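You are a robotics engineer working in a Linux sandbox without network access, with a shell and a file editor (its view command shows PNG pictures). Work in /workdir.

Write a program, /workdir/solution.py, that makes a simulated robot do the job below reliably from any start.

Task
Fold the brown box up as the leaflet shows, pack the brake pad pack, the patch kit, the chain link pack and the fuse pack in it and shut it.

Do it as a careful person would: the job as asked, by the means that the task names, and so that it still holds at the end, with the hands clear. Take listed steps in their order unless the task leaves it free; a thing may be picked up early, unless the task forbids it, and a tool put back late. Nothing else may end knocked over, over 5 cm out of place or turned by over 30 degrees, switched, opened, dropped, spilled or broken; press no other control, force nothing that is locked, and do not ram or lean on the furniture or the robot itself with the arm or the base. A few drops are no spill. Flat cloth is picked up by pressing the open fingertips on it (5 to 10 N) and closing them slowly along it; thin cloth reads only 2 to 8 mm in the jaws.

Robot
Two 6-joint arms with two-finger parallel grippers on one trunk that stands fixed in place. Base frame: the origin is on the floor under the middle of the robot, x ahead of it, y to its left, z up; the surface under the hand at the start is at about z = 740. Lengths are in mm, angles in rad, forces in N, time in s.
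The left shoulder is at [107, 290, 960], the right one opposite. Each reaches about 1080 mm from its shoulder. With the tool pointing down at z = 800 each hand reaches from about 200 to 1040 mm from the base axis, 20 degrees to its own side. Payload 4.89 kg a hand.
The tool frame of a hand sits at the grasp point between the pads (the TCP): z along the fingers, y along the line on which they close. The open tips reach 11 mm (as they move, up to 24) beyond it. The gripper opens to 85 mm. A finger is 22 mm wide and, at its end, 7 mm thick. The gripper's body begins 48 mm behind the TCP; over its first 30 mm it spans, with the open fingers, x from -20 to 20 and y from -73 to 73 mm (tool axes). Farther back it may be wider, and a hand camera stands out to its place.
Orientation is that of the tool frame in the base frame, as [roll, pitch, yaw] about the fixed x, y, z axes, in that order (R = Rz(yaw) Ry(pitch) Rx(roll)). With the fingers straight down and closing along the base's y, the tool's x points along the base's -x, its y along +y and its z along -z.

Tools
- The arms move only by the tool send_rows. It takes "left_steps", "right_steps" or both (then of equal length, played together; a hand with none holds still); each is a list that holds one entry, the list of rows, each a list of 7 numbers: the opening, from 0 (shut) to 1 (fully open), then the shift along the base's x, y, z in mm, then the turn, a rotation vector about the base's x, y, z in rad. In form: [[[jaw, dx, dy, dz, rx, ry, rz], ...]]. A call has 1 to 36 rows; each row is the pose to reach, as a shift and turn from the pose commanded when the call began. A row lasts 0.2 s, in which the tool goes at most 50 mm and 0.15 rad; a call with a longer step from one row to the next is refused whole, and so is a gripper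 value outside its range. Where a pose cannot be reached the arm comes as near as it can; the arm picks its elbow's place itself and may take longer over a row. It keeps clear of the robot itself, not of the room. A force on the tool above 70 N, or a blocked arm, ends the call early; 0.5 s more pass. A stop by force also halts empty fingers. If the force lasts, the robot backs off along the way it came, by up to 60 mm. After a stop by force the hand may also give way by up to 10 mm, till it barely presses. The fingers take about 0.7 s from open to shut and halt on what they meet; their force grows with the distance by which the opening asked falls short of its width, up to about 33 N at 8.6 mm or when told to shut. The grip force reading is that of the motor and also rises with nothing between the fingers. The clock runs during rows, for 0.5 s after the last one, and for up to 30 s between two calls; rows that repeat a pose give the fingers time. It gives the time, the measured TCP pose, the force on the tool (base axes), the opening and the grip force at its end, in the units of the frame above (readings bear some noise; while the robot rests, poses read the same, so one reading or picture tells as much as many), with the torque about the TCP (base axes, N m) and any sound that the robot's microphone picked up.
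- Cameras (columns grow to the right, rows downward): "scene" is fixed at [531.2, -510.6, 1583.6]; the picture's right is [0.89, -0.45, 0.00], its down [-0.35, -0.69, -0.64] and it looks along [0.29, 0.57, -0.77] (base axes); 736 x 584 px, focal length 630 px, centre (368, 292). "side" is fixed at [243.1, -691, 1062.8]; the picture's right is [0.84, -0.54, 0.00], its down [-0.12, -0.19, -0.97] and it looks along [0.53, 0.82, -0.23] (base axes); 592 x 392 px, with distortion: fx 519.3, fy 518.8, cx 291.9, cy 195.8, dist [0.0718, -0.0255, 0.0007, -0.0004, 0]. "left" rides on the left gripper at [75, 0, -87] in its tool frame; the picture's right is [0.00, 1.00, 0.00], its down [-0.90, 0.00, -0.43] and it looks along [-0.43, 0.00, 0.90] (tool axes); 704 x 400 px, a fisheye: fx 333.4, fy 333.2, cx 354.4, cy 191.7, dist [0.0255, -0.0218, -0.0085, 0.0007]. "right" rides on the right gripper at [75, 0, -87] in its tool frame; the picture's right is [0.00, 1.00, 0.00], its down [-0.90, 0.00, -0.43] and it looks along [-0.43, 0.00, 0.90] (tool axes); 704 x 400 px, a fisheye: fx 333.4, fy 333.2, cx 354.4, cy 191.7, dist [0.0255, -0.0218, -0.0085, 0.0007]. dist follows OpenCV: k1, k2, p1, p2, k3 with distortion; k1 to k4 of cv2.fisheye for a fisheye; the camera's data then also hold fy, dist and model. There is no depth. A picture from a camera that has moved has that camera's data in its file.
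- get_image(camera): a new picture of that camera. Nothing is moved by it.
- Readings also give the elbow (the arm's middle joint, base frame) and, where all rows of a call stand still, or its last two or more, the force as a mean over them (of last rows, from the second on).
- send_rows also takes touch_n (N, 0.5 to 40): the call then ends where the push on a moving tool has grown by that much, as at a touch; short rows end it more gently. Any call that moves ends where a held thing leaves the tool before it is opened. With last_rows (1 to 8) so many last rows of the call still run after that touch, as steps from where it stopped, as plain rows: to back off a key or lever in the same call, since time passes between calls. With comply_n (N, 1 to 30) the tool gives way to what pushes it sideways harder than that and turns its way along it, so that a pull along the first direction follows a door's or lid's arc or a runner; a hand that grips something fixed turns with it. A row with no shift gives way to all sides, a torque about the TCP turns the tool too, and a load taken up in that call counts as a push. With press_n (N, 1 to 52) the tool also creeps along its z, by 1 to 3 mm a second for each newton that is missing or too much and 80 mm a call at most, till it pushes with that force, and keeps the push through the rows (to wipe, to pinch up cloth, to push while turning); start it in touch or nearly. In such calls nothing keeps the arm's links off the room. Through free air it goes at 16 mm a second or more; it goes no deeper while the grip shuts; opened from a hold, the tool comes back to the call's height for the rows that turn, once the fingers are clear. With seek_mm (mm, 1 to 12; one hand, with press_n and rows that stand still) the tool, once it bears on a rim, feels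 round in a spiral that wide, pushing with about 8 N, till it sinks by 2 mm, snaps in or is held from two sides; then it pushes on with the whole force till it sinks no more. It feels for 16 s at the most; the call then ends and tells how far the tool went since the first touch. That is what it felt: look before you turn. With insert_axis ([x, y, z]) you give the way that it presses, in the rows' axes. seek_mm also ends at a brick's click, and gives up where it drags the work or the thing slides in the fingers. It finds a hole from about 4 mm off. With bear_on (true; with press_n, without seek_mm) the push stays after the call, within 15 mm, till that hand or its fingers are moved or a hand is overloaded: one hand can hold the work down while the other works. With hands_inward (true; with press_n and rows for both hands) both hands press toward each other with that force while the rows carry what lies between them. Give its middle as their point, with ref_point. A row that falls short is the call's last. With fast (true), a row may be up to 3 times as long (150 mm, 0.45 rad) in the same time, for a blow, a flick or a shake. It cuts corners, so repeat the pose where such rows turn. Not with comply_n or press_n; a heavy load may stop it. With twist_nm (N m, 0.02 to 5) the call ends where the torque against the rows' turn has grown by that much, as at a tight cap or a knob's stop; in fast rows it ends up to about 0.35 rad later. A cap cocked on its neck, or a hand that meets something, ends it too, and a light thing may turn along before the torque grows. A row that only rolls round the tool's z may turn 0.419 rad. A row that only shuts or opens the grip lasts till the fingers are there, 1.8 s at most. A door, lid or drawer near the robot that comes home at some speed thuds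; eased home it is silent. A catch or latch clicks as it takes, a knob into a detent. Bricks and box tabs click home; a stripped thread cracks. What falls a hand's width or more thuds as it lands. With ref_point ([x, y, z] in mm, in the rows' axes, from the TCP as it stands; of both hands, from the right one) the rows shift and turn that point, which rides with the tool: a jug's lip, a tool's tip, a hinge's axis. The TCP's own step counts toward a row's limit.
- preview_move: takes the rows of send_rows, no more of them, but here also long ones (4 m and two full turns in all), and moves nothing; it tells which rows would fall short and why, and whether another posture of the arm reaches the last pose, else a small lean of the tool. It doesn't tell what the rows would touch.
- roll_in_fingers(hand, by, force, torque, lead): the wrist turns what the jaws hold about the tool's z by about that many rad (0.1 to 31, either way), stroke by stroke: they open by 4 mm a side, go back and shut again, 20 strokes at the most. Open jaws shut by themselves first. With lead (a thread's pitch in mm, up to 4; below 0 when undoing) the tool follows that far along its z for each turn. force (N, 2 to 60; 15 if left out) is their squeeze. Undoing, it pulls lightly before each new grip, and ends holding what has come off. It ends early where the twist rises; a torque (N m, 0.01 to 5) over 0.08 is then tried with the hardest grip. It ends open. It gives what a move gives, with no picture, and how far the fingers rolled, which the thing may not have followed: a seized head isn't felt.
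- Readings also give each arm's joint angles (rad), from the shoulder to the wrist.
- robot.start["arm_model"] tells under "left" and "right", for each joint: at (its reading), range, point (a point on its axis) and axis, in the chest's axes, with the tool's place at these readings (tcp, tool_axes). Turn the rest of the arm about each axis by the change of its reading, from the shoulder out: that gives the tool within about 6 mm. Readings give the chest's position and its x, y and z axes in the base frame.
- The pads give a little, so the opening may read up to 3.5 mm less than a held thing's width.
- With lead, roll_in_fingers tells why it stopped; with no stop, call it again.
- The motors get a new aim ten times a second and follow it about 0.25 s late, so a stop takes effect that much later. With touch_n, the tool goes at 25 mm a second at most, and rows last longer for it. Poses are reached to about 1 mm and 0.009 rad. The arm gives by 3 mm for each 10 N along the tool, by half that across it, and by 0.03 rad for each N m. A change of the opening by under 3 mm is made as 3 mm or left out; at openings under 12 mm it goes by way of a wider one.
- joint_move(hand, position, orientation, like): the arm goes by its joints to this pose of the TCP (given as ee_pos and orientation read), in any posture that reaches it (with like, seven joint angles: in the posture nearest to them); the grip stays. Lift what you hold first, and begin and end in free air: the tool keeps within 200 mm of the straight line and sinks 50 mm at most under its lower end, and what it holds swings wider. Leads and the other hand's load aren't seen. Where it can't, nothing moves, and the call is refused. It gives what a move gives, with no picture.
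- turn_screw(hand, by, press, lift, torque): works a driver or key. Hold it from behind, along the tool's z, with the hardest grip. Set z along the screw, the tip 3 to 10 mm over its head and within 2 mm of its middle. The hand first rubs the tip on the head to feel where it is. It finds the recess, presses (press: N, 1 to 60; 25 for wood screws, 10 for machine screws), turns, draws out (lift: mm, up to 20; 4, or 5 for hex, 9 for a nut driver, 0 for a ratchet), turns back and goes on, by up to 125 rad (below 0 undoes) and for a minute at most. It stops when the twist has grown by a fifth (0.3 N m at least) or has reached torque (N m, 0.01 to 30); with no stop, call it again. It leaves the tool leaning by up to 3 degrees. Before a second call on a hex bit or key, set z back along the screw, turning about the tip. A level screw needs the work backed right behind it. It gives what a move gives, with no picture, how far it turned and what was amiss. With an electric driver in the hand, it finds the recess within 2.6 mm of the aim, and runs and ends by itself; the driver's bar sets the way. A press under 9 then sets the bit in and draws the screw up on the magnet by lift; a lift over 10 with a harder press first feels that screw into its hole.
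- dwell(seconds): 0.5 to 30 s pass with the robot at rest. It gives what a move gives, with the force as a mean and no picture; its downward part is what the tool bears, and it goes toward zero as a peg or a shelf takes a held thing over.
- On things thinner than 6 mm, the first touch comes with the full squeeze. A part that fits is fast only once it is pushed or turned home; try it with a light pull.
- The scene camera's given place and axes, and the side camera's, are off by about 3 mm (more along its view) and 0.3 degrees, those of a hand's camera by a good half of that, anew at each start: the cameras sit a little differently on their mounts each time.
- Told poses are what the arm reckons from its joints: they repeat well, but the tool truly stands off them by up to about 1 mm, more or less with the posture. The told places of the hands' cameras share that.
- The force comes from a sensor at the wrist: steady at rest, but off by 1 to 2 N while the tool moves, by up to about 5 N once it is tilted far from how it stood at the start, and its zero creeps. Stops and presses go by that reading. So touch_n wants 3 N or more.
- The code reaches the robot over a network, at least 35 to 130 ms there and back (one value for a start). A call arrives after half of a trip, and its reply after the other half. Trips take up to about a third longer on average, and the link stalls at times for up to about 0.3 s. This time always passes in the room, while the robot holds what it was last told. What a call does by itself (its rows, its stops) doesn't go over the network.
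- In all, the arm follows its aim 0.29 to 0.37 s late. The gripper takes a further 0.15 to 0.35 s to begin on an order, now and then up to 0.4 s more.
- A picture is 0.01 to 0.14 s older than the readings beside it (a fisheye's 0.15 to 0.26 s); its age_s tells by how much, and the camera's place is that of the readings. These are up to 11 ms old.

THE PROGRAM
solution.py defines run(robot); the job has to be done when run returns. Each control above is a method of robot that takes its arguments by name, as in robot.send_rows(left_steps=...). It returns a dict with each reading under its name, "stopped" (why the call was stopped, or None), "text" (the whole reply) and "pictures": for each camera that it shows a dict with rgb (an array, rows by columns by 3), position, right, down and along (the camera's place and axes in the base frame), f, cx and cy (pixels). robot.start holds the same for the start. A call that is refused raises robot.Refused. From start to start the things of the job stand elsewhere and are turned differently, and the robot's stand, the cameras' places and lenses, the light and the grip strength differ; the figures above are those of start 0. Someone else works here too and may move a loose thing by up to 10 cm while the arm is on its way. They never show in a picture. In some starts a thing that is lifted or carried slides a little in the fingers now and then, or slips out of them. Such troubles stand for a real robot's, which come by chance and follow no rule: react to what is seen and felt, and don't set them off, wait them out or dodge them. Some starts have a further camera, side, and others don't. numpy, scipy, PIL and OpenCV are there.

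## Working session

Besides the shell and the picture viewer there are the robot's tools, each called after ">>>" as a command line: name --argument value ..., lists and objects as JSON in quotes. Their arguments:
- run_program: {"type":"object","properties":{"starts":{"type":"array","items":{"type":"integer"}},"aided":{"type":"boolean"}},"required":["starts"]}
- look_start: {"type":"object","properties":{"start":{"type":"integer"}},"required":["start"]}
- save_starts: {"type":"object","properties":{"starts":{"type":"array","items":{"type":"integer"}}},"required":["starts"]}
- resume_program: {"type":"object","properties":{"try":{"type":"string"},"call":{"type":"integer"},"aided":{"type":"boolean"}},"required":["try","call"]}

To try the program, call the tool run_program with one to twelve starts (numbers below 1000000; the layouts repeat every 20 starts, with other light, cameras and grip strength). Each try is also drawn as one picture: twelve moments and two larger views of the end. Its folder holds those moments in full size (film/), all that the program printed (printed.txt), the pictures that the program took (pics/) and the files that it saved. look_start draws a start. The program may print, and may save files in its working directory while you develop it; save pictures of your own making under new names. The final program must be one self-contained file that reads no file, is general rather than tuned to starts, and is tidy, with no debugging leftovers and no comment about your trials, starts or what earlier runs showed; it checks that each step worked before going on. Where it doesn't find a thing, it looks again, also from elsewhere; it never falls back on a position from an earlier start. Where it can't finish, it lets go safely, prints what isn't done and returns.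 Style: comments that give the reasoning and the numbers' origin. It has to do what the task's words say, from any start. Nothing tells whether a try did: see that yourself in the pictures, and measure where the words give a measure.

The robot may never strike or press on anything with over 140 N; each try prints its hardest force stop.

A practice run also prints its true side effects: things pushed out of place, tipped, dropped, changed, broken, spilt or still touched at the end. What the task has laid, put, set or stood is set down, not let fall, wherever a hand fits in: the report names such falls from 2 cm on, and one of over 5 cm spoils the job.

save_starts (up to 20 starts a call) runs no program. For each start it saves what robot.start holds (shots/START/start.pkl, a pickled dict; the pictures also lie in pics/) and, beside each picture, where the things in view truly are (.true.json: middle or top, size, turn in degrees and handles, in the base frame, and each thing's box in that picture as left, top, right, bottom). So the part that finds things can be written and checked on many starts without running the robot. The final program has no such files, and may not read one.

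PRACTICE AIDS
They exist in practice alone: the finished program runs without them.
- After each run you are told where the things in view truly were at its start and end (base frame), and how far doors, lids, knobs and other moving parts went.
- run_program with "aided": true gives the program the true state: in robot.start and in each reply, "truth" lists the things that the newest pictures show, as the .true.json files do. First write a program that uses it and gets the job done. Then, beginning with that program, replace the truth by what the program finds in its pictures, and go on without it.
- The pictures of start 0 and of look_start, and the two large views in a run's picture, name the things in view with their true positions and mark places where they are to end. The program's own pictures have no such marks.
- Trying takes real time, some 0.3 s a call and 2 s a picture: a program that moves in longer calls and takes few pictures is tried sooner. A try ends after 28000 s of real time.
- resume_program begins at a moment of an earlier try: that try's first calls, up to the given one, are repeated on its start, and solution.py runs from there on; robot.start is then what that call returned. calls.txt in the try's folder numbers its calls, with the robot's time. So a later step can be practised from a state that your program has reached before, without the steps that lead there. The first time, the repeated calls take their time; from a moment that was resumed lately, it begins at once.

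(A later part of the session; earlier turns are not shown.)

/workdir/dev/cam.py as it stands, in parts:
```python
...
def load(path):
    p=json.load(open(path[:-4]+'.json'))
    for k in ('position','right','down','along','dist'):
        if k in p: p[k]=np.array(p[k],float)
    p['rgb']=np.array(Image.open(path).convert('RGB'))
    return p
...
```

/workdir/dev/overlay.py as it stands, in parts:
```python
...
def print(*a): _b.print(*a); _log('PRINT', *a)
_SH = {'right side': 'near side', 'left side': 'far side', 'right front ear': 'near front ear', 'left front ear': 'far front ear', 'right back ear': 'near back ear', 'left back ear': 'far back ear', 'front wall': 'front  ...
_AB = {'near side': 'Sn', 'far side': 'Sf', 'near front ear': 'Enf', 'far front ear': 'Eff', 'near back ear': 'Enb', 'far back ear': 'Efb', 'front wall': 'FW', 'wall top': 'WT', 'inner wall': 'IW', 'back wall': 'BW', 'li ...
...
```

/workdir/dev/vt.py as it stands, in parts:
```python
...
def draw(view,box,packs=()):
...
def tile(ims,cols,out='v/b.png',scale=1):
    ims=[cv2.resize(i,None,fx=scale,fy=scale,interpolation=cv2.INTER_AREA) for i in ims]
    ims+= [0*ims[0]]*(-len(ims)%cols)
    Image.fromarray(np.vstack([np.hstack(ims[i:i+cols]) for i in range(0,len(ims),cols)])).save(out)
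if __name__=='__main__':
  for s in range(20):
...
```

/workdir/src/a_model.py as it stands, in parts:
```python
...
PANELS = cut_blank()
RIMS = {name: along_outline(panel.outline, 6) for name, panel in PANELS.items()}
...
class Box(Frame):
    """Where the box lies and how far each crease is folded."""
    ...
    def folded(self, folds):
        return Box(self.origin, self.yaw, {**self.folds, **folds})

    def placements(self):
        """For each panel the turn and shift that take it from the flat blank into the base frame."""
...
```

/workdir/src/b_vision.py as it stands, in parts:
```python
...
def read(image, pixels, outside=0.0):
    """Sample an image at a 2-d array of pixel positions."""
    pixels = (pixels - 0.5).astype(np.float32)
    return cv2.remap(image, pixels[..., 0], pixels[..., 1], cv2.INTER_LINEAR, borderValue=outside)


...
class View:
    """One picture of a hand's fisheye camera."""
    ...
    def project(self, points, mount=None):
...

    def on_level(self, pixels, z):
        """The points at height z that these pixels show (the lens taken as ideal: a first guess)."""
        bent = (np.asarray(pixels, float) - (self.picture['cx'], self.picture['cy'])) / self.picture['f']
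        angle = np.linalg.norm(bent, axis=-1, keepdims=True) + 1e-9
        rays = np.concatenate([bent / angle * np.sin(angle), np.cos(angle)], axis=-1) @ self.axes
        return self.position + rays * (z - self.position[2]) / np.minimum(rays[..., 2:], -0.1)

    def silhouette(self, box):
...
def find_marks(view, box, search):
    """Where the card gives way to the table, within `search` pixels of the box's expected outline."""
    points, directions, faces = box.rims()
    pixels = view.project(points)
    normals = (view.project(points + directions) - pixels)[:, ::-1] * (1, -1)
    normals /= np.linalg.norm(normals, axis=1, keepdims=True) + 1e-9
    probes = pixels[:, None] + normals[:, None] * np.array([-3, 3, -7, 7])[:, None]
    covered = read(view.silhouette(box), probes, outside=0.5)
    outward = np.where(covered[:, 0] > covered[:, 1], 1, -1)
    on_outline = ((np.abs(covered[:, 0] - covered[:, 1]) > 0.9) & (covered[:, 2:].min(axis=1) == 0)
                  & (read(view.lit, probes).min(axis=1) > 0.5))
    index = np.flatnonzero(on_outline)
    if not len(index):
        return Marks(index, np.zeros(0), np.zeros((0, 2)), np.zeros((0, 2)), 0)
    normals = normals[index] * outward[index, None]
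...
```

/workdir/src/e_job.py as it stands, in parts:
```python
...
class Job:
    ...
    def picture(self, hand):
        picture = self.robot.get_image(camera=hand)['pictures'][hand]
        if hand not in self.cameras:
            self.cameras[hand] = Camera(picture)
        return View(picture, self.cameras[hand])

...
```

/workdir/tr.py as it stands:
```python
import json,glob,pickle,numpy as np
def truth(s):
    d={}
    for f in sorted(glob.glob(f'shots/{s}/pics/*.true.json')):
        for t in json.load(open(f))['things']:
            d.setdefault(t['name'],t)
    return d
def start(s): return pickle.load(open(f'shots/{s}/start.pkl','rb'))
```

```bash
cd /workdir && ./lg 25 | awk '/== slide/,/== fold the far front/' | grep -v -E "SEE|FOLD|go_home|done" | cut -c1-130
```

```text
== slide the blank into reach (call 4, t 5)
 6 12.0 l pin:824 tip[0.5 -0.2 65.4] F[-0 -0 1] w85.2 
 7 15.4 l pin:825 tip[0.5 0.1 4.4] F[-0 0 2] w85.2 TOUCH
 8 17.0 l pin:829 tip[0.6 -0 4.1] F[-4 3 15] w85.7 
 10 19.2 l slide_to_place:848 tip[-36.7 -12.4 0.3] F[5 1 13] w88.1 BOX 515 59 y8.5 t0
 12 21.1 l unpin:839 tip[4.6 1 64.8] F[0 0 -0] w85.2 BOX 514 59 y8.5 t0
 12 21.1 l unpin:839 tip[4.6 1 64.8] F[0 0 -0] w85.2 
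== calibrate the cameras (call 15, t 26)
 16 29.5 l calibrate:753 tip[-30.5 70.8 189.6] F[-0 1 0] w85.2 
 18 34.6 l calibrate:753 tip[20.2 -14.9 190.2] F[-0 0 0] w85.2 
 22 41.6 r calibrate:753 tip[-29.9 -190.1 189.9] F[-0 -0 0] w85.2 
 24 46.8 r calibrate:753 tip[19.4 -134.9 190.2] F[-0 -0 0] w85.2 
 calib err [0.7 -1.3 -0.6] -0.3 {'right': [1.54, -0.25, 0.08, 0.03, -0.06, -0.0], 'left': [0.39, -2.72, -1.22, -0.11, -0.18, 0.05]
== fold the near side (call 27, t 50)
 29 55.8 l pin:824 tip[45.4 -9.9 69.7] F[0 0 0] w85.2 
 30 59.3 l pin:825 tip[45.5 -10.2 7.7] F[-0 -0 2] w85.2 TOUCH
 31 60.9 l pin:829 tip[45.9 -10.3 6.9] F[-4 1 44] w85.7 
 33 63.9 r lift_panel:878 tip[-97.6 -9.7 14.5] F[0 -0 0] w0.0 
 34 66.1 r lift_panel:879 tip[-97.1 -10 3.1] F[-0 -0 0] w0.0 TOUCH
 35 68.8 r lift_panel:881 tip[-163 -10.5 27.3] F[0 0 -0] w0.0 
 36 70.9 r lift_panel:883 tip[-164.8 -9.6 1] F[0 -0 0] w0.0 
 37 72.7 r lift_panel:885 tip[-156.7 -9.3 0.5] F[-2 -1 -0] w0.0 TOUCH
 38 76.7 r lift_panel:892 tip[-123.3 -10 46.5] F[-9 -1 13] w0.0 Sn=70 BOX 517 59 y8.9 t0
 39 79.2 wait FL[1 -0 44] FR[-9 -2 13] 
 40 81.8 r lift_panel:895 tip[-162 -10.5 8.4] F[-0 0 0] w0.0 Sn=36
 41 87.7 r fold_panel:908 tip[-73.1 -10.4 24.5] F[-11 -2 16] w0.0 Sn=146 Enb=-22 Enf=-22
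 42 94.2 wait FL[1 -1 44] FR[-5 -1 8] Sn=151 Enb=-46 Enf=-46
 43 96.8 r fold_panel:911 tip[-144.3 -10.6 39.3] F[0 -0 0] w0.0 Sn=88 Enb=-22 Enf=-22
== fold the far side (call 45, t 100)
 46 101.0 l unpin:839 tip[41.1 -9.5 45.5] F[-0 -0 0] w85.2 
 49 109.4 r pin:824 tip[-48.9 -29.3 68.8] F[0 -0 0] w85.2 
 50 112.9 r pin:825 tip[-49.6 -30.2 6.5] F[-0 -1 1] w85.2 TOUCH
 51 114.4 r pin:829 tip[-49.4 -29.9 5.7] F[-8 -5 42] w85.7 
 53 118.5 l lift_panel:878 tip[96.5 9.9 14.3] F[-0 -0 0] w0.0 
 54 120.7 l lift_panel:879 tip[96.5 10.2 3.1] F[-0 -1 2] w0.0 TOUCH
 55 122.4 l lift_panel:881 tip[164.5 10.1 28.3] F[-0 0 -0] w0.0 
 56 124.5 l lift_panel:883 tip[164.7 9.7 0.1] F[-1 -0 1] w0.0 
 57 126.4 l lift_panel:885 tip[156.4 9.5 0.7] F[3 -1 0] w0.0 TOUCH
 58 130.3 l lift_panel:892 tip[124.1 10.7 46.9] F[9 2 12] w0.0 Sf=71 BOX 516 60 y8.9 t0
 59 132.8 wait FL[4 0 2] FR[-8 -4 47] Sf=74
 60 135.4 l lift_panel:895 tip[160.7 10 8] F[-0 -0 0] w0.0 Sf=38
 61 141.3 l fold_panel:908 tip[75.3 9.9 25.2] F[9 2 16] w0.0 Sf=145 Efb=-20 Eff=-20
 62 147.8 wait FL[4 2 9] FR[-7 -4 46] Sf=151 Efb=-46 Eff=-46
 63 150.4 l fold_panel:911 tip[143.9 9.7 38.7] F[-0 -0 0] w0.0 Sf=88 Efb=-22 Eff=-22
== fold the near back ear (call 65, t 153)
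 66 155.5 r unpin:839 tip[-48.5 -32.9 45.9] F[0 -0 -1] w85.2 
 69 163.9 l pin:824 tip[0.6 34.7 69] F[0 0 0] w85.2 
 70 167.5 l pin:825 tip[0.6 34.7 6.9] F[-1 -0 2] w85.2 TOUCH
 71 169.0 l pin:829 tip[0.9 34.7 6] F[-5 0 43] w85.7 
 73 173.5 r fold_ear:926 tip[-135.3 -125.5 18.9] F[-0 -0 0] w0.0 
 74 179.4 r fold_ear:928 tip[-85.1 -50.6 16.5] F[-1 -0 0] w26.9 Enb=151
 75 186.0 wait FL[-4 -0 46] FR[-1 -1 0] BOX 517 60 y8.9 t0
 76 189.8 r fold_ear:931 tip[-66.3 -50.4 17.8] F[0 0 0] w72.0 Enb=89
== fold the far back ear (call 78, t 195)
 79 199.6 r fold_ear:926 tip[134.7 -125 17.8] F[-0 -0 0] w0.0 
 80 205.5 r fold_ear:928 tip[85.3 -50.1 17.8] F[0 -1 -0] w27.1 Efb=152
 81 212.0 wait FL[-4 -1 46] FR[0 -1 -0] 
 82 215.8 r fold_ear:931 tip[66.9 -50.6 18.7] F[0 -0 0] w72.5 Efb=90
== fold the near front ear (call 84, t 220)
 85 221.6 l unpin:839 tip[-1.4 36.4 47.3] F[0 -0 -0] w85.2 
 88 233.3 r pin:824 tip[-0.1 -35.5 68.9] F[1 -0 0] w85.2 
 89 236.8 r pin:825 tip[0.2 -34.4 6.3] F[1 -0 2] w85.2 TOUCH
 90 238.4 r pin:829 tip[0.6 -34.3 5.3] F[-8 -2 43] w85.9 
 92 243.8 l fold_ear:926 tip[-134.3 125.1 18.3] F[-1 -0 1] w0.0 
 93 249.5 l fold_ear:928 tip[-85.2 50.4 17] F[-1 -0 -0] w27.1 Enf=152
 94 256.1 wait FL[-0 -0 -0] FR[-3 -2 45] 
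 95 259.9 l fold_ear:931 tip[-67.1 50.3 17.7] F[-0 -0 0] w72.7 Enf=90
== fold the far front ear (call 97, t 264)
```

```bash
cd /workdir && ./lg 25 | awk '/== raise the front/,/== fold the near wing/; /== raise the lid/,/== pack the patch/; /== shut/,/END/' | grep -v -E "SEE|FOLD|go_home|done|PACK" | cut -c1-130; wc -l runs/025*/calls.txt
```

```text
== raise the front wall (call 103, t 289)
 104 290.6 r unpin:839 tip[-1.2 -36.6 45.6] F[1 0 0] w85.2 
 107 299.0 l pin:824 tip[0.5 0.1 65.1] F[-0 -0 0] w85.2 
 108 302.5 l pin:825 tip[0.6 -0.2 3.2] F[-0 1 2] w85.2 TOUCH
 109 304.1 l pin:829 tip[0.6 -0.4 2.8] F[-2 0 14] w85.7 
 111 305.8 l slide_to_place:848 tip[-9.3 -4.4 2.1] F[5 4 13] w86.4 BOX 514 57 y8.2 t0
 112 306.9 l unpin:839 tip[-1 1.5 58.2] F[-0 -0 0] w85.2 BOX 513 57 y8.3 t0
 117 318.3 r pin:824 tip[-0.2 -34.8 68.7] F[1 -0 0] w85.2 
 118 321.9 r pin:825 tip[0.4 -34.6 6.1] F[1 0 1] w85.2 TOUCH
 119 323.4 r pin:829 tip[1.1 -34.8 5.4] F[-8 -1 44] w85.9 
 121 328.9 l lift_panel:878 tip[0.3 141.6 13.8] F[-1 -0 0] w0.0 
 122 331.1 l lift_panel:879 tip[0.9 142.6 3.2] F[-0 -0 1] w0.0 TOUCH
 123 332.8 l lift_panel:881 tip[-0.7 208.8 27.8] F[-0 -1 0] w0.0 
 124 334.9 l lift_panel:883 tip[0.6 209.6 0.8] F[-0 -0 0] w0.0 
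 125 336.8 l lift_panel:885 tip[0.1 200.6 0.1] F[-1 2 0] w0.0 TOUCH
 126 340.7 l lift_panel:892 tip[1 166.3 46.2] F[-2 7 13] w0.0 WT=7 IW=66 BOX 514 56 y8.3 t0
 127 343.3 wait FL[-3 7 13] FR[-3 -6 45] IW=68
 128 345.8 l lift_panel:895 tip[-0.1 205.4 8.9] F[-1 -0 0] w0.0 WT=0 IW=35
 129 350.0 l raise_front:939 tip[0.1 127 27.2] F[-0 4 2] w0.0 FW=4 WT=10 IW=130
 130 354.5 wait FL[-0 3 2] FR[-3 -6 46] 
 131 355.8 l raise_front:941 tip[-0 162.3 26.3] F[-0 -0 0] w0.0 FW=-0 WT=2 IW=78
 134 362.5 l raise_front:951 tip[-0.6 146.4 25.2] F[-1 -0 1] w50.4 
 135 364.4 l raise_front:952 tip[0.7 143.5 24.7] F[-1 -0 0] w2.9 IW=87
 136 368.9 l raise_front:954 tip[0.6 82 78.8] F[-0 10 -2] w3.1 FW=91 WT=-0 IW=12 Enf=95 Eff=95
 137 374.5 wait FL[0 10 -2] FR[-2 -6 45] Enf=97 Eff=97
 138 377.4 l raise_front:956 tip[0.4 105.8 80.7] F[-1 -0 0] w60.0 FW=51 IW=36 Enf=90 Eff=90
 139 378.6 l raise_front:957 tip[-0.4 106 139.8] F[-0 -0 0] w60.0 
== latch the inner wall (call 139, t 379)
 140 381.3 l latch_front:969 tip[-47.3 148.6 57.6] F[0 -0 1] w38.9 FW=43 WT=2 IW=51
 141 385.2 l latch_front:970 tip[-47.9 73 49.2] F[2 4 2] w40.1 FW=90 WT=6 IW=82
 142 386.9 l latch_front:973 tip[-48.1 71.3 42] F[0 3 3] w40.1 WT=8 IW=97
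 143 388.9 l latch_front:973 tip[-48 71 34.3] F[-0 3 4] w37.9 IW=111
 144 390.6 l latch_front:973 tip[-47.6 72.7 28.9] F[-1 3 5] w32.9 WT=9 IW=124
 145 392.3 l latch_front:973 tip[-47.8 76.8 25] F[1 1 7] w24.5 WT=12 IW=136 BOX 515 56 y8.3 t0
 146 393.9 l latch_front:973 tip[-47.8 79.6 22.3] F[1 -3 6] w19.2 WT=27 IW=132
 147 395.3 l latch_front:973 tip[-47.6 81.9 21.2] F[0 -2 6] w14.9 WT=40 IW=128
 148 397.1 r latch_front:976 tip[-0.6 -32.7 46.6] F[1 -0 -0] w85.2 WT=46 IW=126
 149 399.6 r latch_front:978 tip[66.3 81.2 65.4] F[0 -0 0] w0.0 WT=51 IW=124 BOX 514 55 y7.8 t0
 150 403.1 r latch_front:979 tip[66.5 80.5 52.1] F[-4 -5 28] w0.0 Sf=90 WT=81 IW=100 heard: click, click
 151 404.1 r latch_front:981 tip[65.8 81.3 62.4] F[0 -0 0] w0.0 
 153 411.2 l latch_front:983 tip[-47.8 82.8 20.5] F[-0 -0 0] w34.1 WT=79
 154 412.6 l latch_front:984 tip[-48.1 82.9 109.7] F[-0 -1 0] w34.1 
== fold the near wing (call 156, t 414)
== raise the lid (call 214, t 569)
 215 570.3 l unpin:839 tip[-0.7 -180.8 43.1] F[-1 -0 -1] w85.2 
 218 580.9 l pin:824 tip[-0.2 15 69.9] F[0 -0 0] w85.2 
 219 584.4 l pin:825 tip[0.3 14.7 7.5] F[0 -1 1] w85.2 TOUCH
 220 585.9 l pin:829 tip[0.5 14.6 7] F[-5 1 25] w85.7 
 222 588.5 r raise_lid:999 tip[-45.4 -306.4 17.1] F[-0 -0 0] w54.7 
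 223 590.4 r raise_lid:1000 tip[-45.6 -297.8 16.7] F[-1 2 0] w3.1 FL=89
 225 602.0 r raise_lid:1003 tip[-45.5 -54.5 224.6] F[-1 -3 -9] w3.1 BW=90 FL=30 BOX 520 54 y8.0 t0
 226 608.5 wait FL[-2 -1 25] FR[-1 -3 -8] 
 227 614.3 r raise_lid:1005 tip[-45.6 -184.1 205.1] F[-2 -0 -0] w60.5 BW=40 FL=52
 228 615.4 r raise_lid:1007 tip[-46 -155.2 268.9] F[-2 -1 -0] w60.7 
 230 618.6 l unpin:839 tip[0.8 15.6 55] F[-0 -0 -0] w85.2 
== pack the brake pad pack (call 233, t 624)
 234 626.4 l look_down_on:1025 tip[11.9 267.8 140.7] F[-0 -1 -0] w85.2 
 236 629.5 l pick:1045 tip[9.7 269.6 65.2] F[-0 -0 -0] w85.2 
 238 631.2 l pick:1060 tip[10.3 270.9 37.3] F[0 -0 0] w58.3 
 239 633.1 l pick:1061 tip[10.3 270.7 9.1] F[-0 -0 0] w58.3 
 240 635.4 l pick:1062 tip[10.2 270.6 6.9] F[-0 -0 0] w46.1 
 241 638.5 l put:1082 tip[-38.1 -30 72.6] F[-0 -0 -0] w46.1 
 243 639.7 l put:1088 tip[-37.6 -29.6 72.6] F[-0 -0 -0] w46.1 
 244 643.3 l put:1090 tip[-37.5 -29.8 9.7] F[0 -1 0] w46.1 TOUCH
 245 645.2 l put:1093 tip[-37.6 -29.7 10.6] F[-0 -0 -0] w50.9 
 246 646.5 l put:1094 tip[-37.8 -29.6 109.6] F[-0 -0 -0] w50.9 
 247 648.3 l look_down_on:1025 tip[-37.8 -30.1 140.6] F[-0 -0 -0] w84.7 
== pack the patch kit (call 248, t 648)
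== shut the lid (call 291, t 727)
 295 735.5 l pin:824 tip[-0 76.3 74.1] F[1 -0 0] w0.0 
 296 737.1 l pin:825 tip[0.3 77.2 61.1] F[1 -0 1] w0.0 TOUCH
 297 738.6 l pin:829 tip[0.2 77.2 61] F[-2 0 15] w0.0 
 299 742.8 r shut:1131 tip[-0.4 -354.7 72.3] F[2 0 1] w85.2 
 301 752.6 r shut:1132 tip[0.5 -52.7 64] F[1 -2 1] w85.7 BW=90 LID=66
 302 753.7 l shut:1142 tip[-2.4 74.4 69.6] F[1 1 -1] w0.0 FL=47
 303 755.5 l shut:1144 tip[-0.1 122.2 72.5] F[0 -0 -0] w0.0 
 304 756.6 r shut:1145 tip[0.7 -51.4 59.1] F[1 -2 3] w85.2 LID=69 BOX 520 56 y7.6 t0
 305 758.5 l shut:1147 tip[-0.2 129.9 56.1] F[-0 0 -0] w0.0 
 306 761.2 l shut:1149 tip[0 85.5 55.8] F[0 3 -0] w0.0 FL=92
 307 763.4 r shut:1150 tip[0.6 -51.6 43.7] F[1 -3 5] w85.7 LID=80 FL=97
 308 766.1 l shut:1151 tip[0.4 131.1 98.1] F[0 0 -0] w0.0 FL=95 BOX 520 57 y7.6 t0
 309 767.6 r shut:1152 tip[0.4 -50.5 30.6] F[1 0 3] w85.7 BW=87 LID=92 FL=87 BOX 520 58 y7.6 t0
 310 774.1 wait FL[0 0 -0] FR[1 0 2] 
 311 777.7 r shut:1155 tip[0.4 -88.2 120.4] F[1 -1 0] w85.2 
PRINT The box is folded, packed and shut.
314 runs/025_start4/calls.txt
```

```bash
cd /workdir && ls runs/025*/pics | head -12; ls runs/025*/pics | wc -l; cat dev/cam.py | head -30; cat > dev/rp.py <<'EOF'
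"""pictures of a run with the state of the program"""
import sys,glob,pickle; sys.path[:0]=['.','dev']
from vt import *
import vt
def rundir(n): return glob.glob('/workdir/runs/%03d_*'%n)[0]
def infos(n): return {i['n']:i for i in pickle.load(open(rundir(n)+'/picinfo.pkl','rb'))}
def getview(n,i):
    fs=sorted(f for f in glob.glob(rundir(n)+'/pics/*.png') if not f.split('/')[-1].startswith('000'))
    f=fs[i['n']-1]; assert i['hand'] in f,(f,i['n'])
    cam=object.__new__(Camera); cam.cast=i['cast']; cam.mount=i['mount']
    return View(load(f),cam)
def raw(v): return (255*(v.picture['rgb']/255.)**.75).astype(np.uint8).copy()
def label(im,t): cv2.putText(im,t,(60,22),cv2.FONT_HERSHEY_SIMPLEX,.6,(255,255,0),2); return im
if __name__=='__main__':
    n=int(sys.argv[1]); I=infos(n); mode=sys.argv[2]; cols=int(sys.argv[3]); sc=float(sys.argv[4])
    ims=[]
    for k in map(int,sys.argv[5:]):
        v=getview(n,I[k]); ims.append(label(raw(v) if mode=='raw' else draw(v,Box(*I[k]['box'])),'%d %s'%(k,I[k]['who'])))
    tile(ims,cols,scale=sc)
EOF
python3 dev/rp.py 25 raw 3 0.9 12 14 16 17 19 20 24 25 27 29 31 33 50 51 52
```

```text
000_left.json
000_left.png
000_right.json
000_right.png
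000_scene.json
000_scene.png
000_side.json
000_side.png
002_right.json
002_right.png
004_left.json
004_left.png
112
import json, numpy as np, cv2
from PIL import Image
def load(path):
    p=json.load(open(path[:-4]+'.json'))
    for k in ('position','right','down','along','dist'):
        if k in p: p[k]=np.array(p[k],float)
    p['rgb']=np.array(Image.open(path).convert('RGB'))
    return p
def project(p,X):
    X=np.asarray(X,float)-p['position']
    x,y,z=X@p['right'],X@p['down'],X@p['along']
    fx=p['f'];fy=p.get('fy',fx);m=p.get('model')
    if m=='fisheye':
        r=np.hypot(x,y)+1e-9;t=np.arctan2(r,z);k=p['dist'];t2=t*t
        s=t*(1+t2*(k[0]+t2*(k[1]+t2*(k[2]+t2*k[3]))))/r
        a,b=x*s,y*s
    else:
        a,b=x/z,y/z
        if m:
            k=p['dist'];r2=a*a+b*b;s=1+r2*(k[0]+r2*(k[1]+r2*k[4]))
            a,b=a*s+2*k[2]*a*b+k[3]*(r2+2*a*a),b*s+k[2]*(r2+2*b*b)+2*k[3]*a*b
    return np.stack([fx*a+p['cx'],fy*b+p['cy']],-1)
def warp(p,o,u,v,ur,vr,res):
    U,V=np.meshgrid(np.arange(ur[0],ur[1],res),np.arange(vr[0],vr[1],res))
    X=np.asarray(o)+U[...,None]*np.asarray(u)+V[...,None]*np.asarray(v)
    q=project(p,X).astype(np.float32)
    return cv2.remap(p['rgb'],q[...,0]-0.5,q[...,1]-0.5,cv2.INTER_CUBIC)
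```

View /workdir/v/b.png

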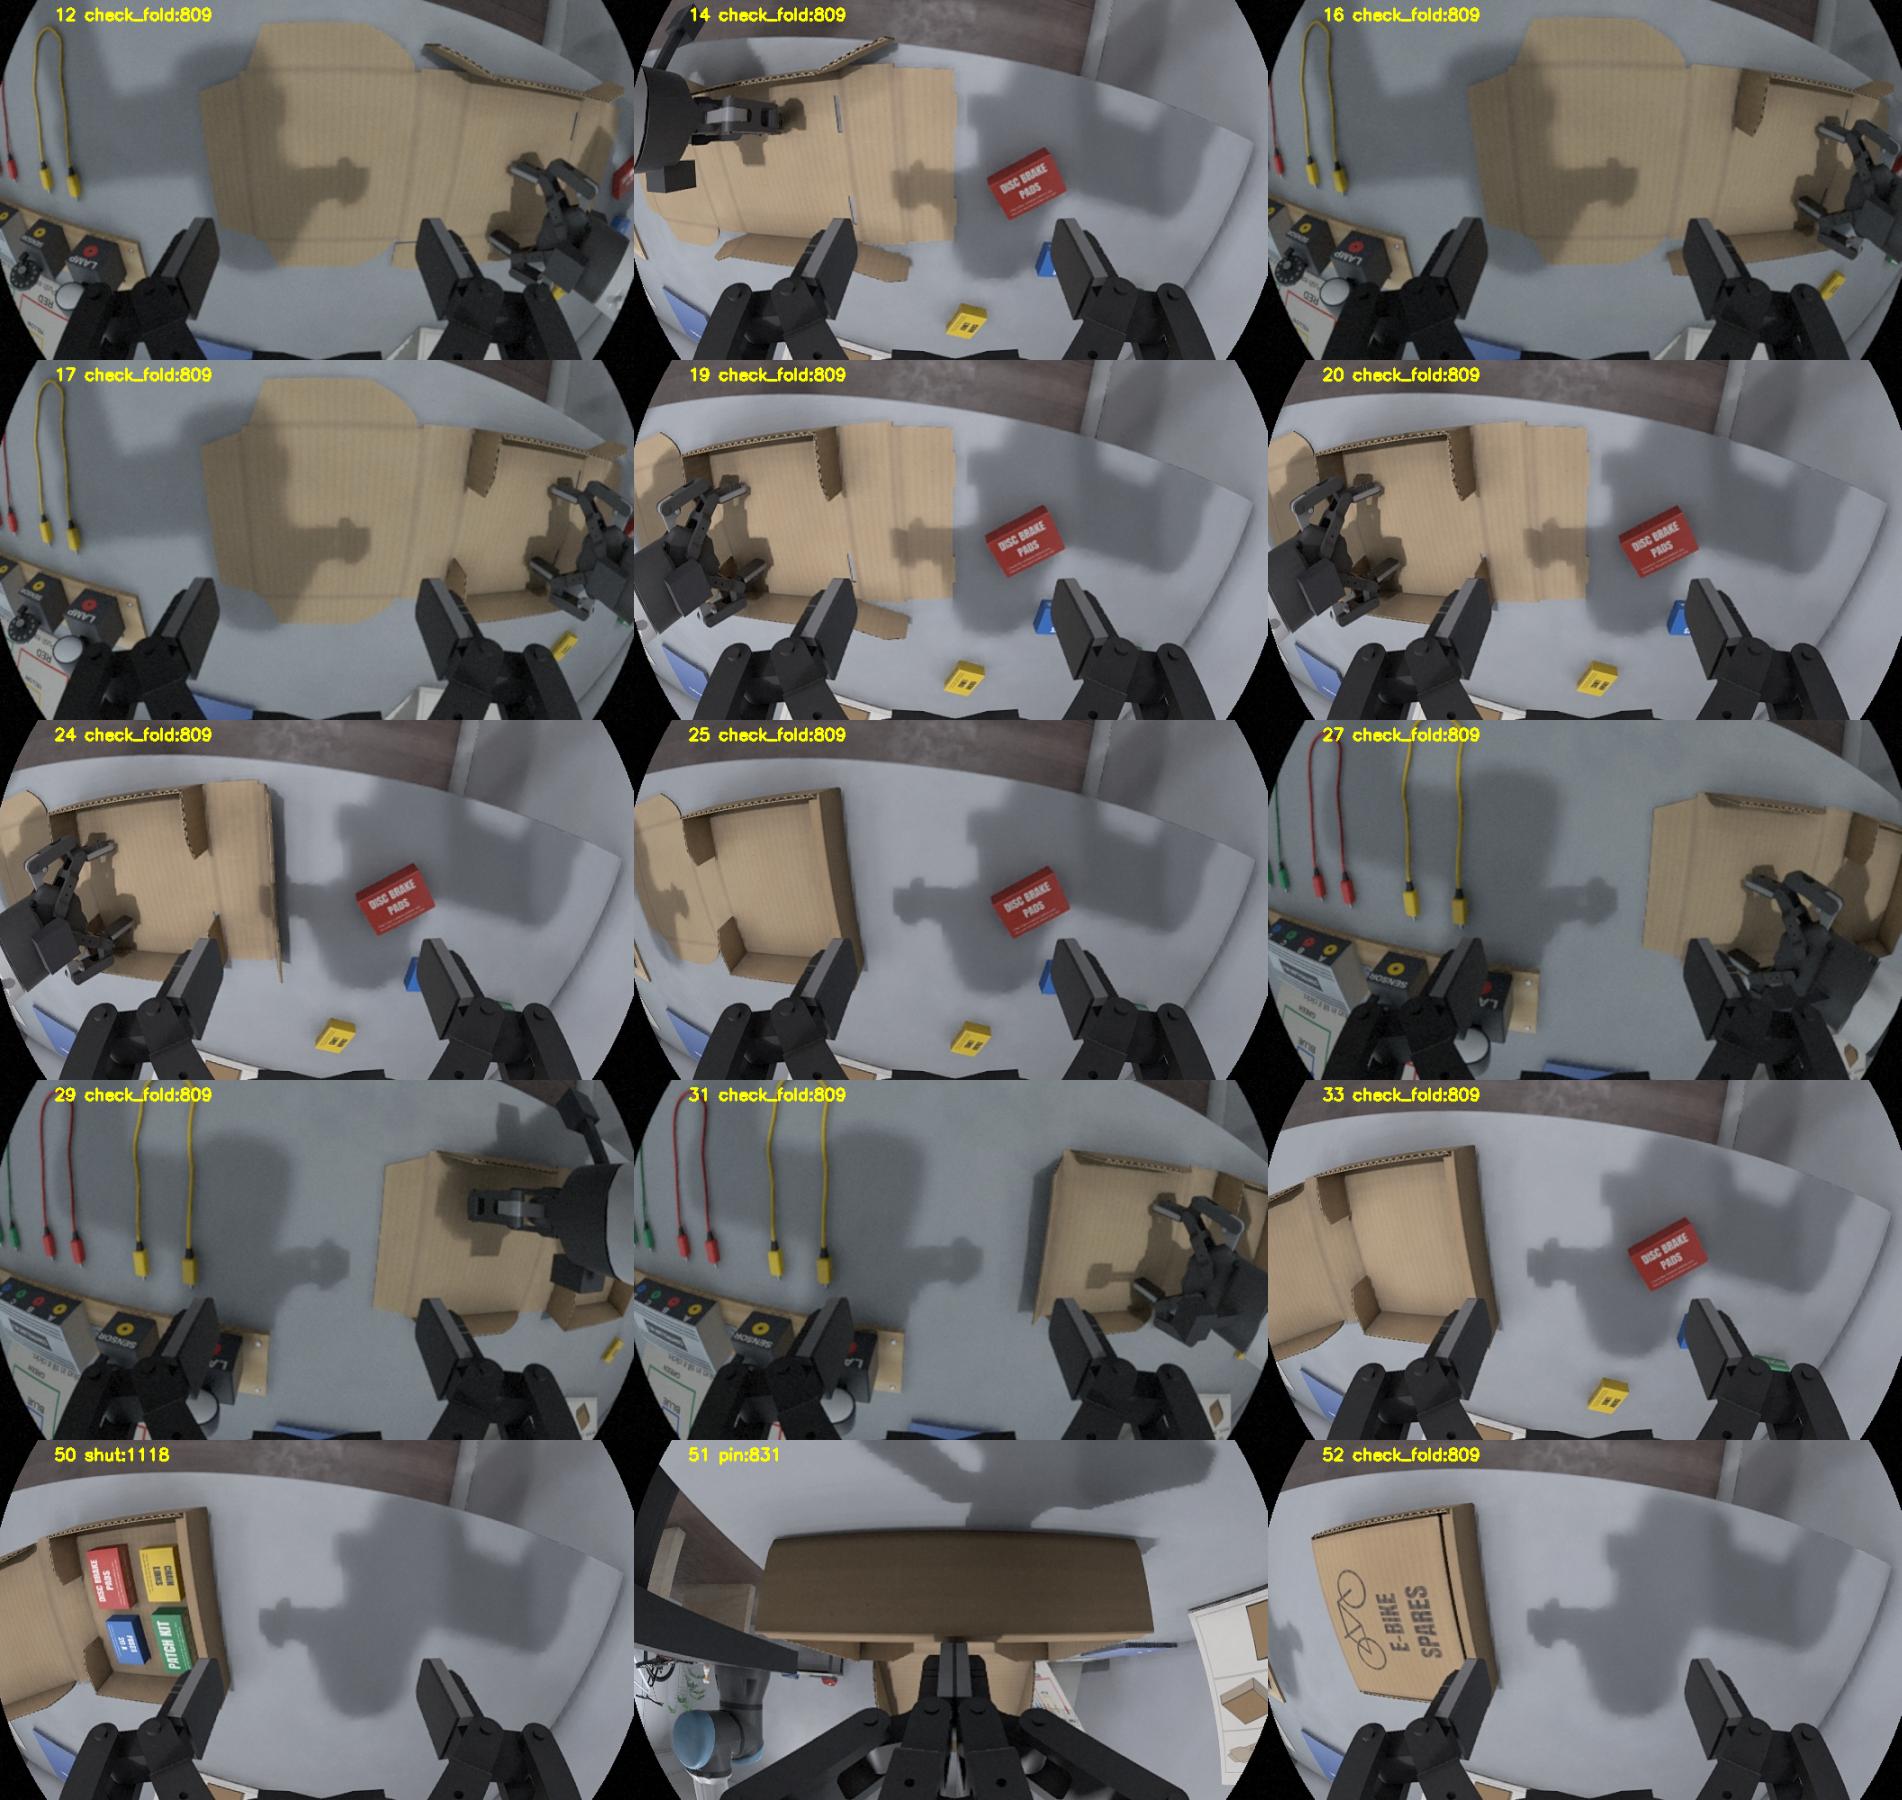

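```bash
cd /workdir && cat dev/fake.py | cut -c1-200
```

```text
"""kinematic dry run: python3 dev/fake.py [layouts]"""
import sys,glob; sys.path[:0]=['.','dev']
from tr import truth,start
exec(''.join(open(f).read() for f in sorted(glob.glob('src/*.py'))))
EDGE=[525,375,425,525,375,325,430,330,525,375,325,525,425,525,430,480,375,480,425,325]
WALL=[600,600,650,600,700,650,700,650,650,600,700,650,650,600,600,600,700,600,600,600]
def rod(v): return cv2.Rodrigues(np.asarray(v,float))[0]
class Arm:
    def __init__(s,m):
        i=[0,1,3,4,5,6]; s.q0=np.array(m['at'])[i]; s.q=s.q0.copy(); s.P=np.array(m['point'])[i]+[0,0,960]; s.A=np.array(m['axis'])[i]
        s.A/=np.linalg.norm(s.A,axis=1,keepdims=True); s.rng=np.array(m['range'])[i]; s.t=np.array(m['tcp'])+[0,0,960]; s.R=np.array(m['tool_axes']).T
        u,_,vt=np.linalg.svd(s.R); s.R=u@vt; s.w=85.; s.fk()
    def fk(s):
        R=np.eye(3); t=np.zeros(3); s.p=[]; s.a=[]
        for k in range(6):
            s.p.append(R@s.P[k]+t); s.a.append(R@s.A[k]); Q=rod(s.A[k]*(s.q[k]-s.q0[k])); t=t+R@(s.P[k]-Q@s.P[k]); R=R@Q
        s.p=np.array(s.p); s.a=np.array(s.a); s.tcp=R@s.t+t; s.ax=R@s.R
    def ik(s,p,R):
        for _ in range(25):
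            e=np.r_[p-s.tcp,200*cv2.Rodrigues(R@s.ax.T)[0][:,0]]
            if np.abs(e).max()<.3: break
            J=np.vstack([np.cross(s.a,s.tcp-s.p).T,200*s.a.T])
            s.q=np.clip(s.q+np.clip(np.linalg.solve(J.T@J+25*np.eye(6),J.T@e),-.3,.3),*s.rng.T); s.fk()
        return np.abs(e).max()
    def links(s):
        p,a=s.p,s.a; n=p[3]-p[4]; n/=np.linalg.norm(n); w3=s.tcp-242*s.ax[:,2]
        C=[(p[1],p[2]-131*n,58),(p[2],p[3],44),(p[3]+20*n,p[4],44),(p[4],w3,42),(w3,p[5],42)]
        return np.vstack([np.c_[np.linspace(u,v,2+int(np.linalg.norm(v-u)/20)),np.full(2+int(np.linalg.norm(v-u)/20),r)] for u,v,r in C])
    def grip(s):
        w=s.w/2; e=tip_length(s.w); S=[(0,0,-62,20),(0,0,-85,36),(0,0,-110,39),(0,0,-135,40)]
        S+=[(x,y,z,14) for x,z in((84,-94),(86,-106),(60,-110)) for y in(-9,9)]+[(-41,0,-92,17),(-41,0,-115,17)]
        for k in(-1,1):
            S+=[(x,k*(w+6.5),e-z,7) for x in(-5,5) for z in(7,18,30)]+[(x,k*y,z,11) for x in(-6,6) for y,z in((w+8,e-48),(w+22,e-54),((w+22+54+w*.2)/2,(e-54-66-w*.4)/2),(54+w*.2,-66-w*.4))]
        S=np.array(S,float); return np.c_[S[:,:3]@s.ax.T+s.tcp,S[:,3]]
def gap(A,B): return (np.linalg.norm(A[:,None,:3]-B[None,:,:3],axis=-1)-A[:,None,3]-B[None,:,3]).min()
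class Fake:
    class Refused(Exception): pass
    def __init__(s,n):
        s.n=n; s.start=start(n); s.arm={h:Arm(s.start['arm_model'][h]) for h in OTHER}; s.tag=''; s.log={}; s.t=0; s.calls=0
    def reply(s,stop=None):
        r={'stopped':stop,'text':'click'}
        for h,a in s.arm.items(): r.update({h+'_ee_pos':a.tcp,h+'_orientation':Rotation.from_matrix(a.ax).as_euler('xyz'),h+'_opening':a.w,h+'_force':[0,0,0]})
        return r
    def dwell(s,seconds): s.t+=seconds; return s.reply()
    def note(s,k,v):
        d=s.log.setdefault(s.tag,{}); 
        if v<d.get(k,(1e9,))[0]: d[k]=(v,[s.job.box.local(a.tcp).round().astype(int).tolist() for a in s.arm.values()] if s.job.box else '')
    def send_rows(s,touch_n=None,**kw):
        h='left' if 'left_steps' in kw else 'right'; a=s.arm[h]; p0,R0=a.tcp,a.ax; rows=kw[h+'_steps'][0]; s.t+=.5; s.calls+=1; stop=None
        if touch_n and s.touch is not None:
            k=np.linalg.norm(rows[-1][1:4]); rows=[[rows[-1][0]]+list(np.array(rows[-1][1:])*max(0,k-s.touch)/k*f) for f in(.33,.66,1)]; stop='as was asked'
        for r in rows:
            s.t+=.2; a.w=r[0]*85; s.note('ik',-a.ik(p0+r[1:4],rod(r[4:])@R0))
            L,Rr=s.arm['left'],s.arm['right']; l,rl,g,rg=L.links(),Rr.links(),L.grip(),Rr.grip()
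            s.note('links',gap(l,rl)); s.note('grip',min(gap(g,rg),gap(g,rl),gap(l,rg)))
            s.note('wall',WALL[s.n]-max((l[:,1]+l[:,3]).max(),(g[:,1]+g[:,3]).max()))
            s.note('low',min((x[:,2]-x[:,3]).min() for x in(l,rl))-740)
            s.note('elbow',np.degrees(a.q[2])); s.note('lim',np.degrees(min((a.q-a.rng[:,0])[[0,1,3,4,5]].min(),(a.rng[:,1]-a.q).min())))
        return s.reply(stop)
def require(c,m): pass
_move=Arms.move
def mv(self,hand,poses,step=40,turn=.13,**o):
    c=sys._getframe(1).f_code.co_name
    self.robot.touch={'pin':7,'lift_panel':{2:6,4:None,3:12}.get(step),'put':4,'latch_front':12}.get(c)
    return _move(self,hand,poses,step,turn,**o)
Arms.move=mv
class Dry(Job):
    def picture(s,hand): s.robot.pics+=1
    def see_box(s,views): return True
    def see_pack(s,*a): return True
    def measure_fold(s,v,n): return s.box.folds[n]
def dry(n):
    global spot_box,fit_box,find_table_edge
    F=Fake(n); F.pics=0; j=F.job=Dry(F); T=truth(n); b=T['brown box']; B0=Box((*b['centre'][:2],740),wrapped(b['yaw']+180))
    j.packs={k:Pack((*T[k]['centre'][:2],740),T[k]['yaw'],PACKS[k][0]) for k in PACKS}
    spot_box=lambda v,g,*a:g; fit_box=lambda v,g,*a,**k:Fit(j.box or B0,{},999,1,0)
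    find_table_edge=lambda v,ax,*a:((EDGE[n]+4,WALL[n]-24)[ax],1)
    for st in j.steps():
        F.tag=st[0]; st[1](*st[2:])
    if len(sys.argv)>1: print('%2d from %s %.0f to %s %.0f edge %d  t=%.0f calls %d pics %d'%(n,B0.origin[:2],B0.yaw,j.place.origin[:2],j.place.yaw,EDGE[n],F.t,F.calls,F.pics),flush=True)
    return F.log
if __name__=='__main__':
    from multiprocessing import Pool
    ns=[int(a) for a in sys.argv[1:]] or list(range(20))
    logs=dict(zip(ns,Pool(2).map(dry,ns)))
    LIM={'ik':-1,'links':15,'grip':12,'wall':15,'low':90,'elbow':20,'lim':6}
    for tag in logs[ns[0]]:
        for k,lim in LIM.items():
            vals=sorted((logs[n][tag][k][0],n) for n in ns if tag in logs[n])
            if vals[0][0]<lim: print('%-28s %-5s'%(tag,k),' '.join('%d:%.0f'%(n,v) for v,n in vals[:6] if v<lim),logs[vals[0][1]][tag][k][1])
```

```bash
cd /workdir && cat >> src/b_vision.py <<'EOF'


def fit_fold(view, candidates, names):
    """Which of these boxes, which differ in how the panels `names` stand, agrees best with the picture.

    Two things count alike: card must show wherever a panel covers the table, and the brightness must
    change along the panels' cut edges, which also tells where they stand before other card.
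    """
    covers = np.array([view.silhouette(box) > 0 for box in candidates])
    disputed = covers.any(axis=0) & ~covers.all(axis=0)
    evidence = ((view.card - 0.5) * view.lit)[disputed]
    scores = covers[:, disputed] @ evidence / max(disputed.sum(), 1500)
    # The dark cut edge itself is thin; only wide dark areas are fingers.
    fingers = cv2.dilate(cv2.morphologyEx(1 - view.lit, cv2.MORPH_OPEN, np.ones((9, 9))), np.ones((9, 9)))
    for number, box in enumerate(candidates):
        placed, contrasts = box.placements(), []
        for name in names:
            (axes, shift), (points, directions), panel = placed[name], RIMS[name], PANELS[name]
            cut = (points - panel.hinge) @ panel.out > 1
            points, directions = points[cut] @ axes[:, :2].T + shift, directions[cut] @ axes[:, :2].T
            pixels, normals = view.project(points), view.normals(points, directions)
            line = pixels[:, None] + normals[:, None] * np.array([-4, -1.5, 0, 1.5, 4])[:, None]
            light = read(view.light, line)
            contrast = np.minimum(np.ptp(light, axis=1), 0.4) / 0.4
            contrasts += [np.where(read(fingers, line, outside=1).max(axis=1) > 0, 0.3, contrast)]
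        scores[number] += np.concatenate(contrasts).mean()
    return scores
EOF
python3 - <<'EOF'
s=open('/workdir/src/b_vision.py').read()
s=s.replace('''    def on_level(self''','''    def normals(self, points, directions):
        """In the picture, the unit vectors across lines that pass through the points."""
        across = (self.project(points + directions) - self.project(points))[:, ::-1] * (1, -1)
        return across / (np.linalg.norm(across, axis=1, keepdims=True) + 1e-9)

    def on_level(self''')
s=s.replace('''    pixels = view.project(points)
    normals = (view.project(points + directions) - pixels)[:, ::-1] * (1, -1)
    normals /= np.linalg.norm(normals, axis=1, keepdims=True) + 1e-9
''','''    pixels, normals = view.project(points), view.normals(points, directions)
''')
open('/workdir/src/b_vision.py','w').write(s)
EOF
cat > dev/ft.py <<'EOF'
from rp import *
import matplotlib; matplotlib.use('Agg'); import matplotlib.pyplot as plt
n=int(sys.argv[1]); I=infos(n)
items=[a.split(':') for a in sys.argv[2:]]
fig,ax=plt.subplots(-(-len(items)//5),5,figsize=(16,2.3*-(-len(items)//5))); ax=ax.ravel()
for a,(k,name) in zip(ax,items):
    i=I[int(k)]; v=getview(n,i); name=name.replace('_',' '); box=Box(*i['box'])
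    A=np.arange(-24 if 'ear' in name else 0,111,2.); t0=time.time()
    sc=fit_fold(v,[box.folded({name:x}) for x in A],[name] if name!='back wall' else ['lid','flap'])
    a.plot(A,sc); a.axvline(i['folds'].get(name,0),c='r'); a.set_title('%s %s %.0f %.1fs'%(k,name,A[sc.argmax()],time.time()-t0))
plt.tight_layout(); plt.savefig('v/b.png',dpi=80)
EOF
python3 -c "import matplotlib" && python3 dev/ft.py 25 12:near_side 14:far_side 16:near_back_ear 17:far_back_ear 19:near_front_ear 20:far_front_ear 24:inner_wall 25:front_wall 27:near_wing 29:far_wing 31:flap 33:back_wall 52:lid 11:near_side 13:far_side 15:near_back_ear 18:near_front_ear 26:near_wing 30:flap 23:inner_wall
```

```text
Traceback (most recent call last):
  File "<string>", line 1, in <module>
    import matplotlib
ModuleNotFoundError: No module named 'matplotlib'
```

```bash
cd /workdir && cat >> dev/rp.py <<'EOF'
def plot(A,curves,true,title):
    im=np.full((150,300,3),255,np.uint8); X=lambda a:int((a-A[0])/(A[-1]-A[0])*296+2)
    for a in range(0,121,30): cv2.line(im,(X(a),20),(X(a),149),(220,220,220))
    cv2.line(im,(X(true),20),(X(true),149),(255,0,0))
    for sc,c in zip(curves,((0,0,255),(0,160,0),(0,0,0))):
        cv2.polylines(im,[np.array([(X(a),int(145-(s-sc.min())*110)) for a,s in zip(A,sc)])],False,c,1,cv2.LINE_AA)
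    cv2.putText(im,title,(4,14),cv2.FONT_HERSHEY_SIMPLEX,.45,(0,0,0),1); cv2.rectangle(im,(0,0),(299,149),(0,0,0)); return im
EOF
cat > dev/ft.py <<'EOF'
from rp import *
n=int(sys.argv[1]); I=infos(n); ims=[]
for k,name in [a.split(':') for a in sys.argv[2:]]:
    i=I[int(k)]; v=getview(n,i); name=name.replace('_',' '); box=Box(*i['box'])
    A=np.arange(-24 if 'ear' in name else 0,111,2.); t0=time.time()
    sc=fit_fold(v,[box.folded({name:x}) for x in A],[name] if name!='back wall' else ['lid','flap'])
    ims.append(plot(A,[sc],i['folds'].get(name,0),'%s %s %.0f %.1fs'%(k,name,A[sc.argmax()],time.time()-t0)))
tile(ims,5)
EOF
python3 dev/ft.py 25 12:near_side 14:far_side 16:near_back_ear 17:far_back_ear 19:near_front_ear 20:far_front_ear 24:inner_wall 25:front_wall 27:near_wing 29:far_wing 31:flap 33:back_wall 52:lid 11:near_side 13:far_side 15:near_back_ear 18:near_front_ear 26:near_wing 30:flap 23:inner_wall
```

```text
(no output)
```

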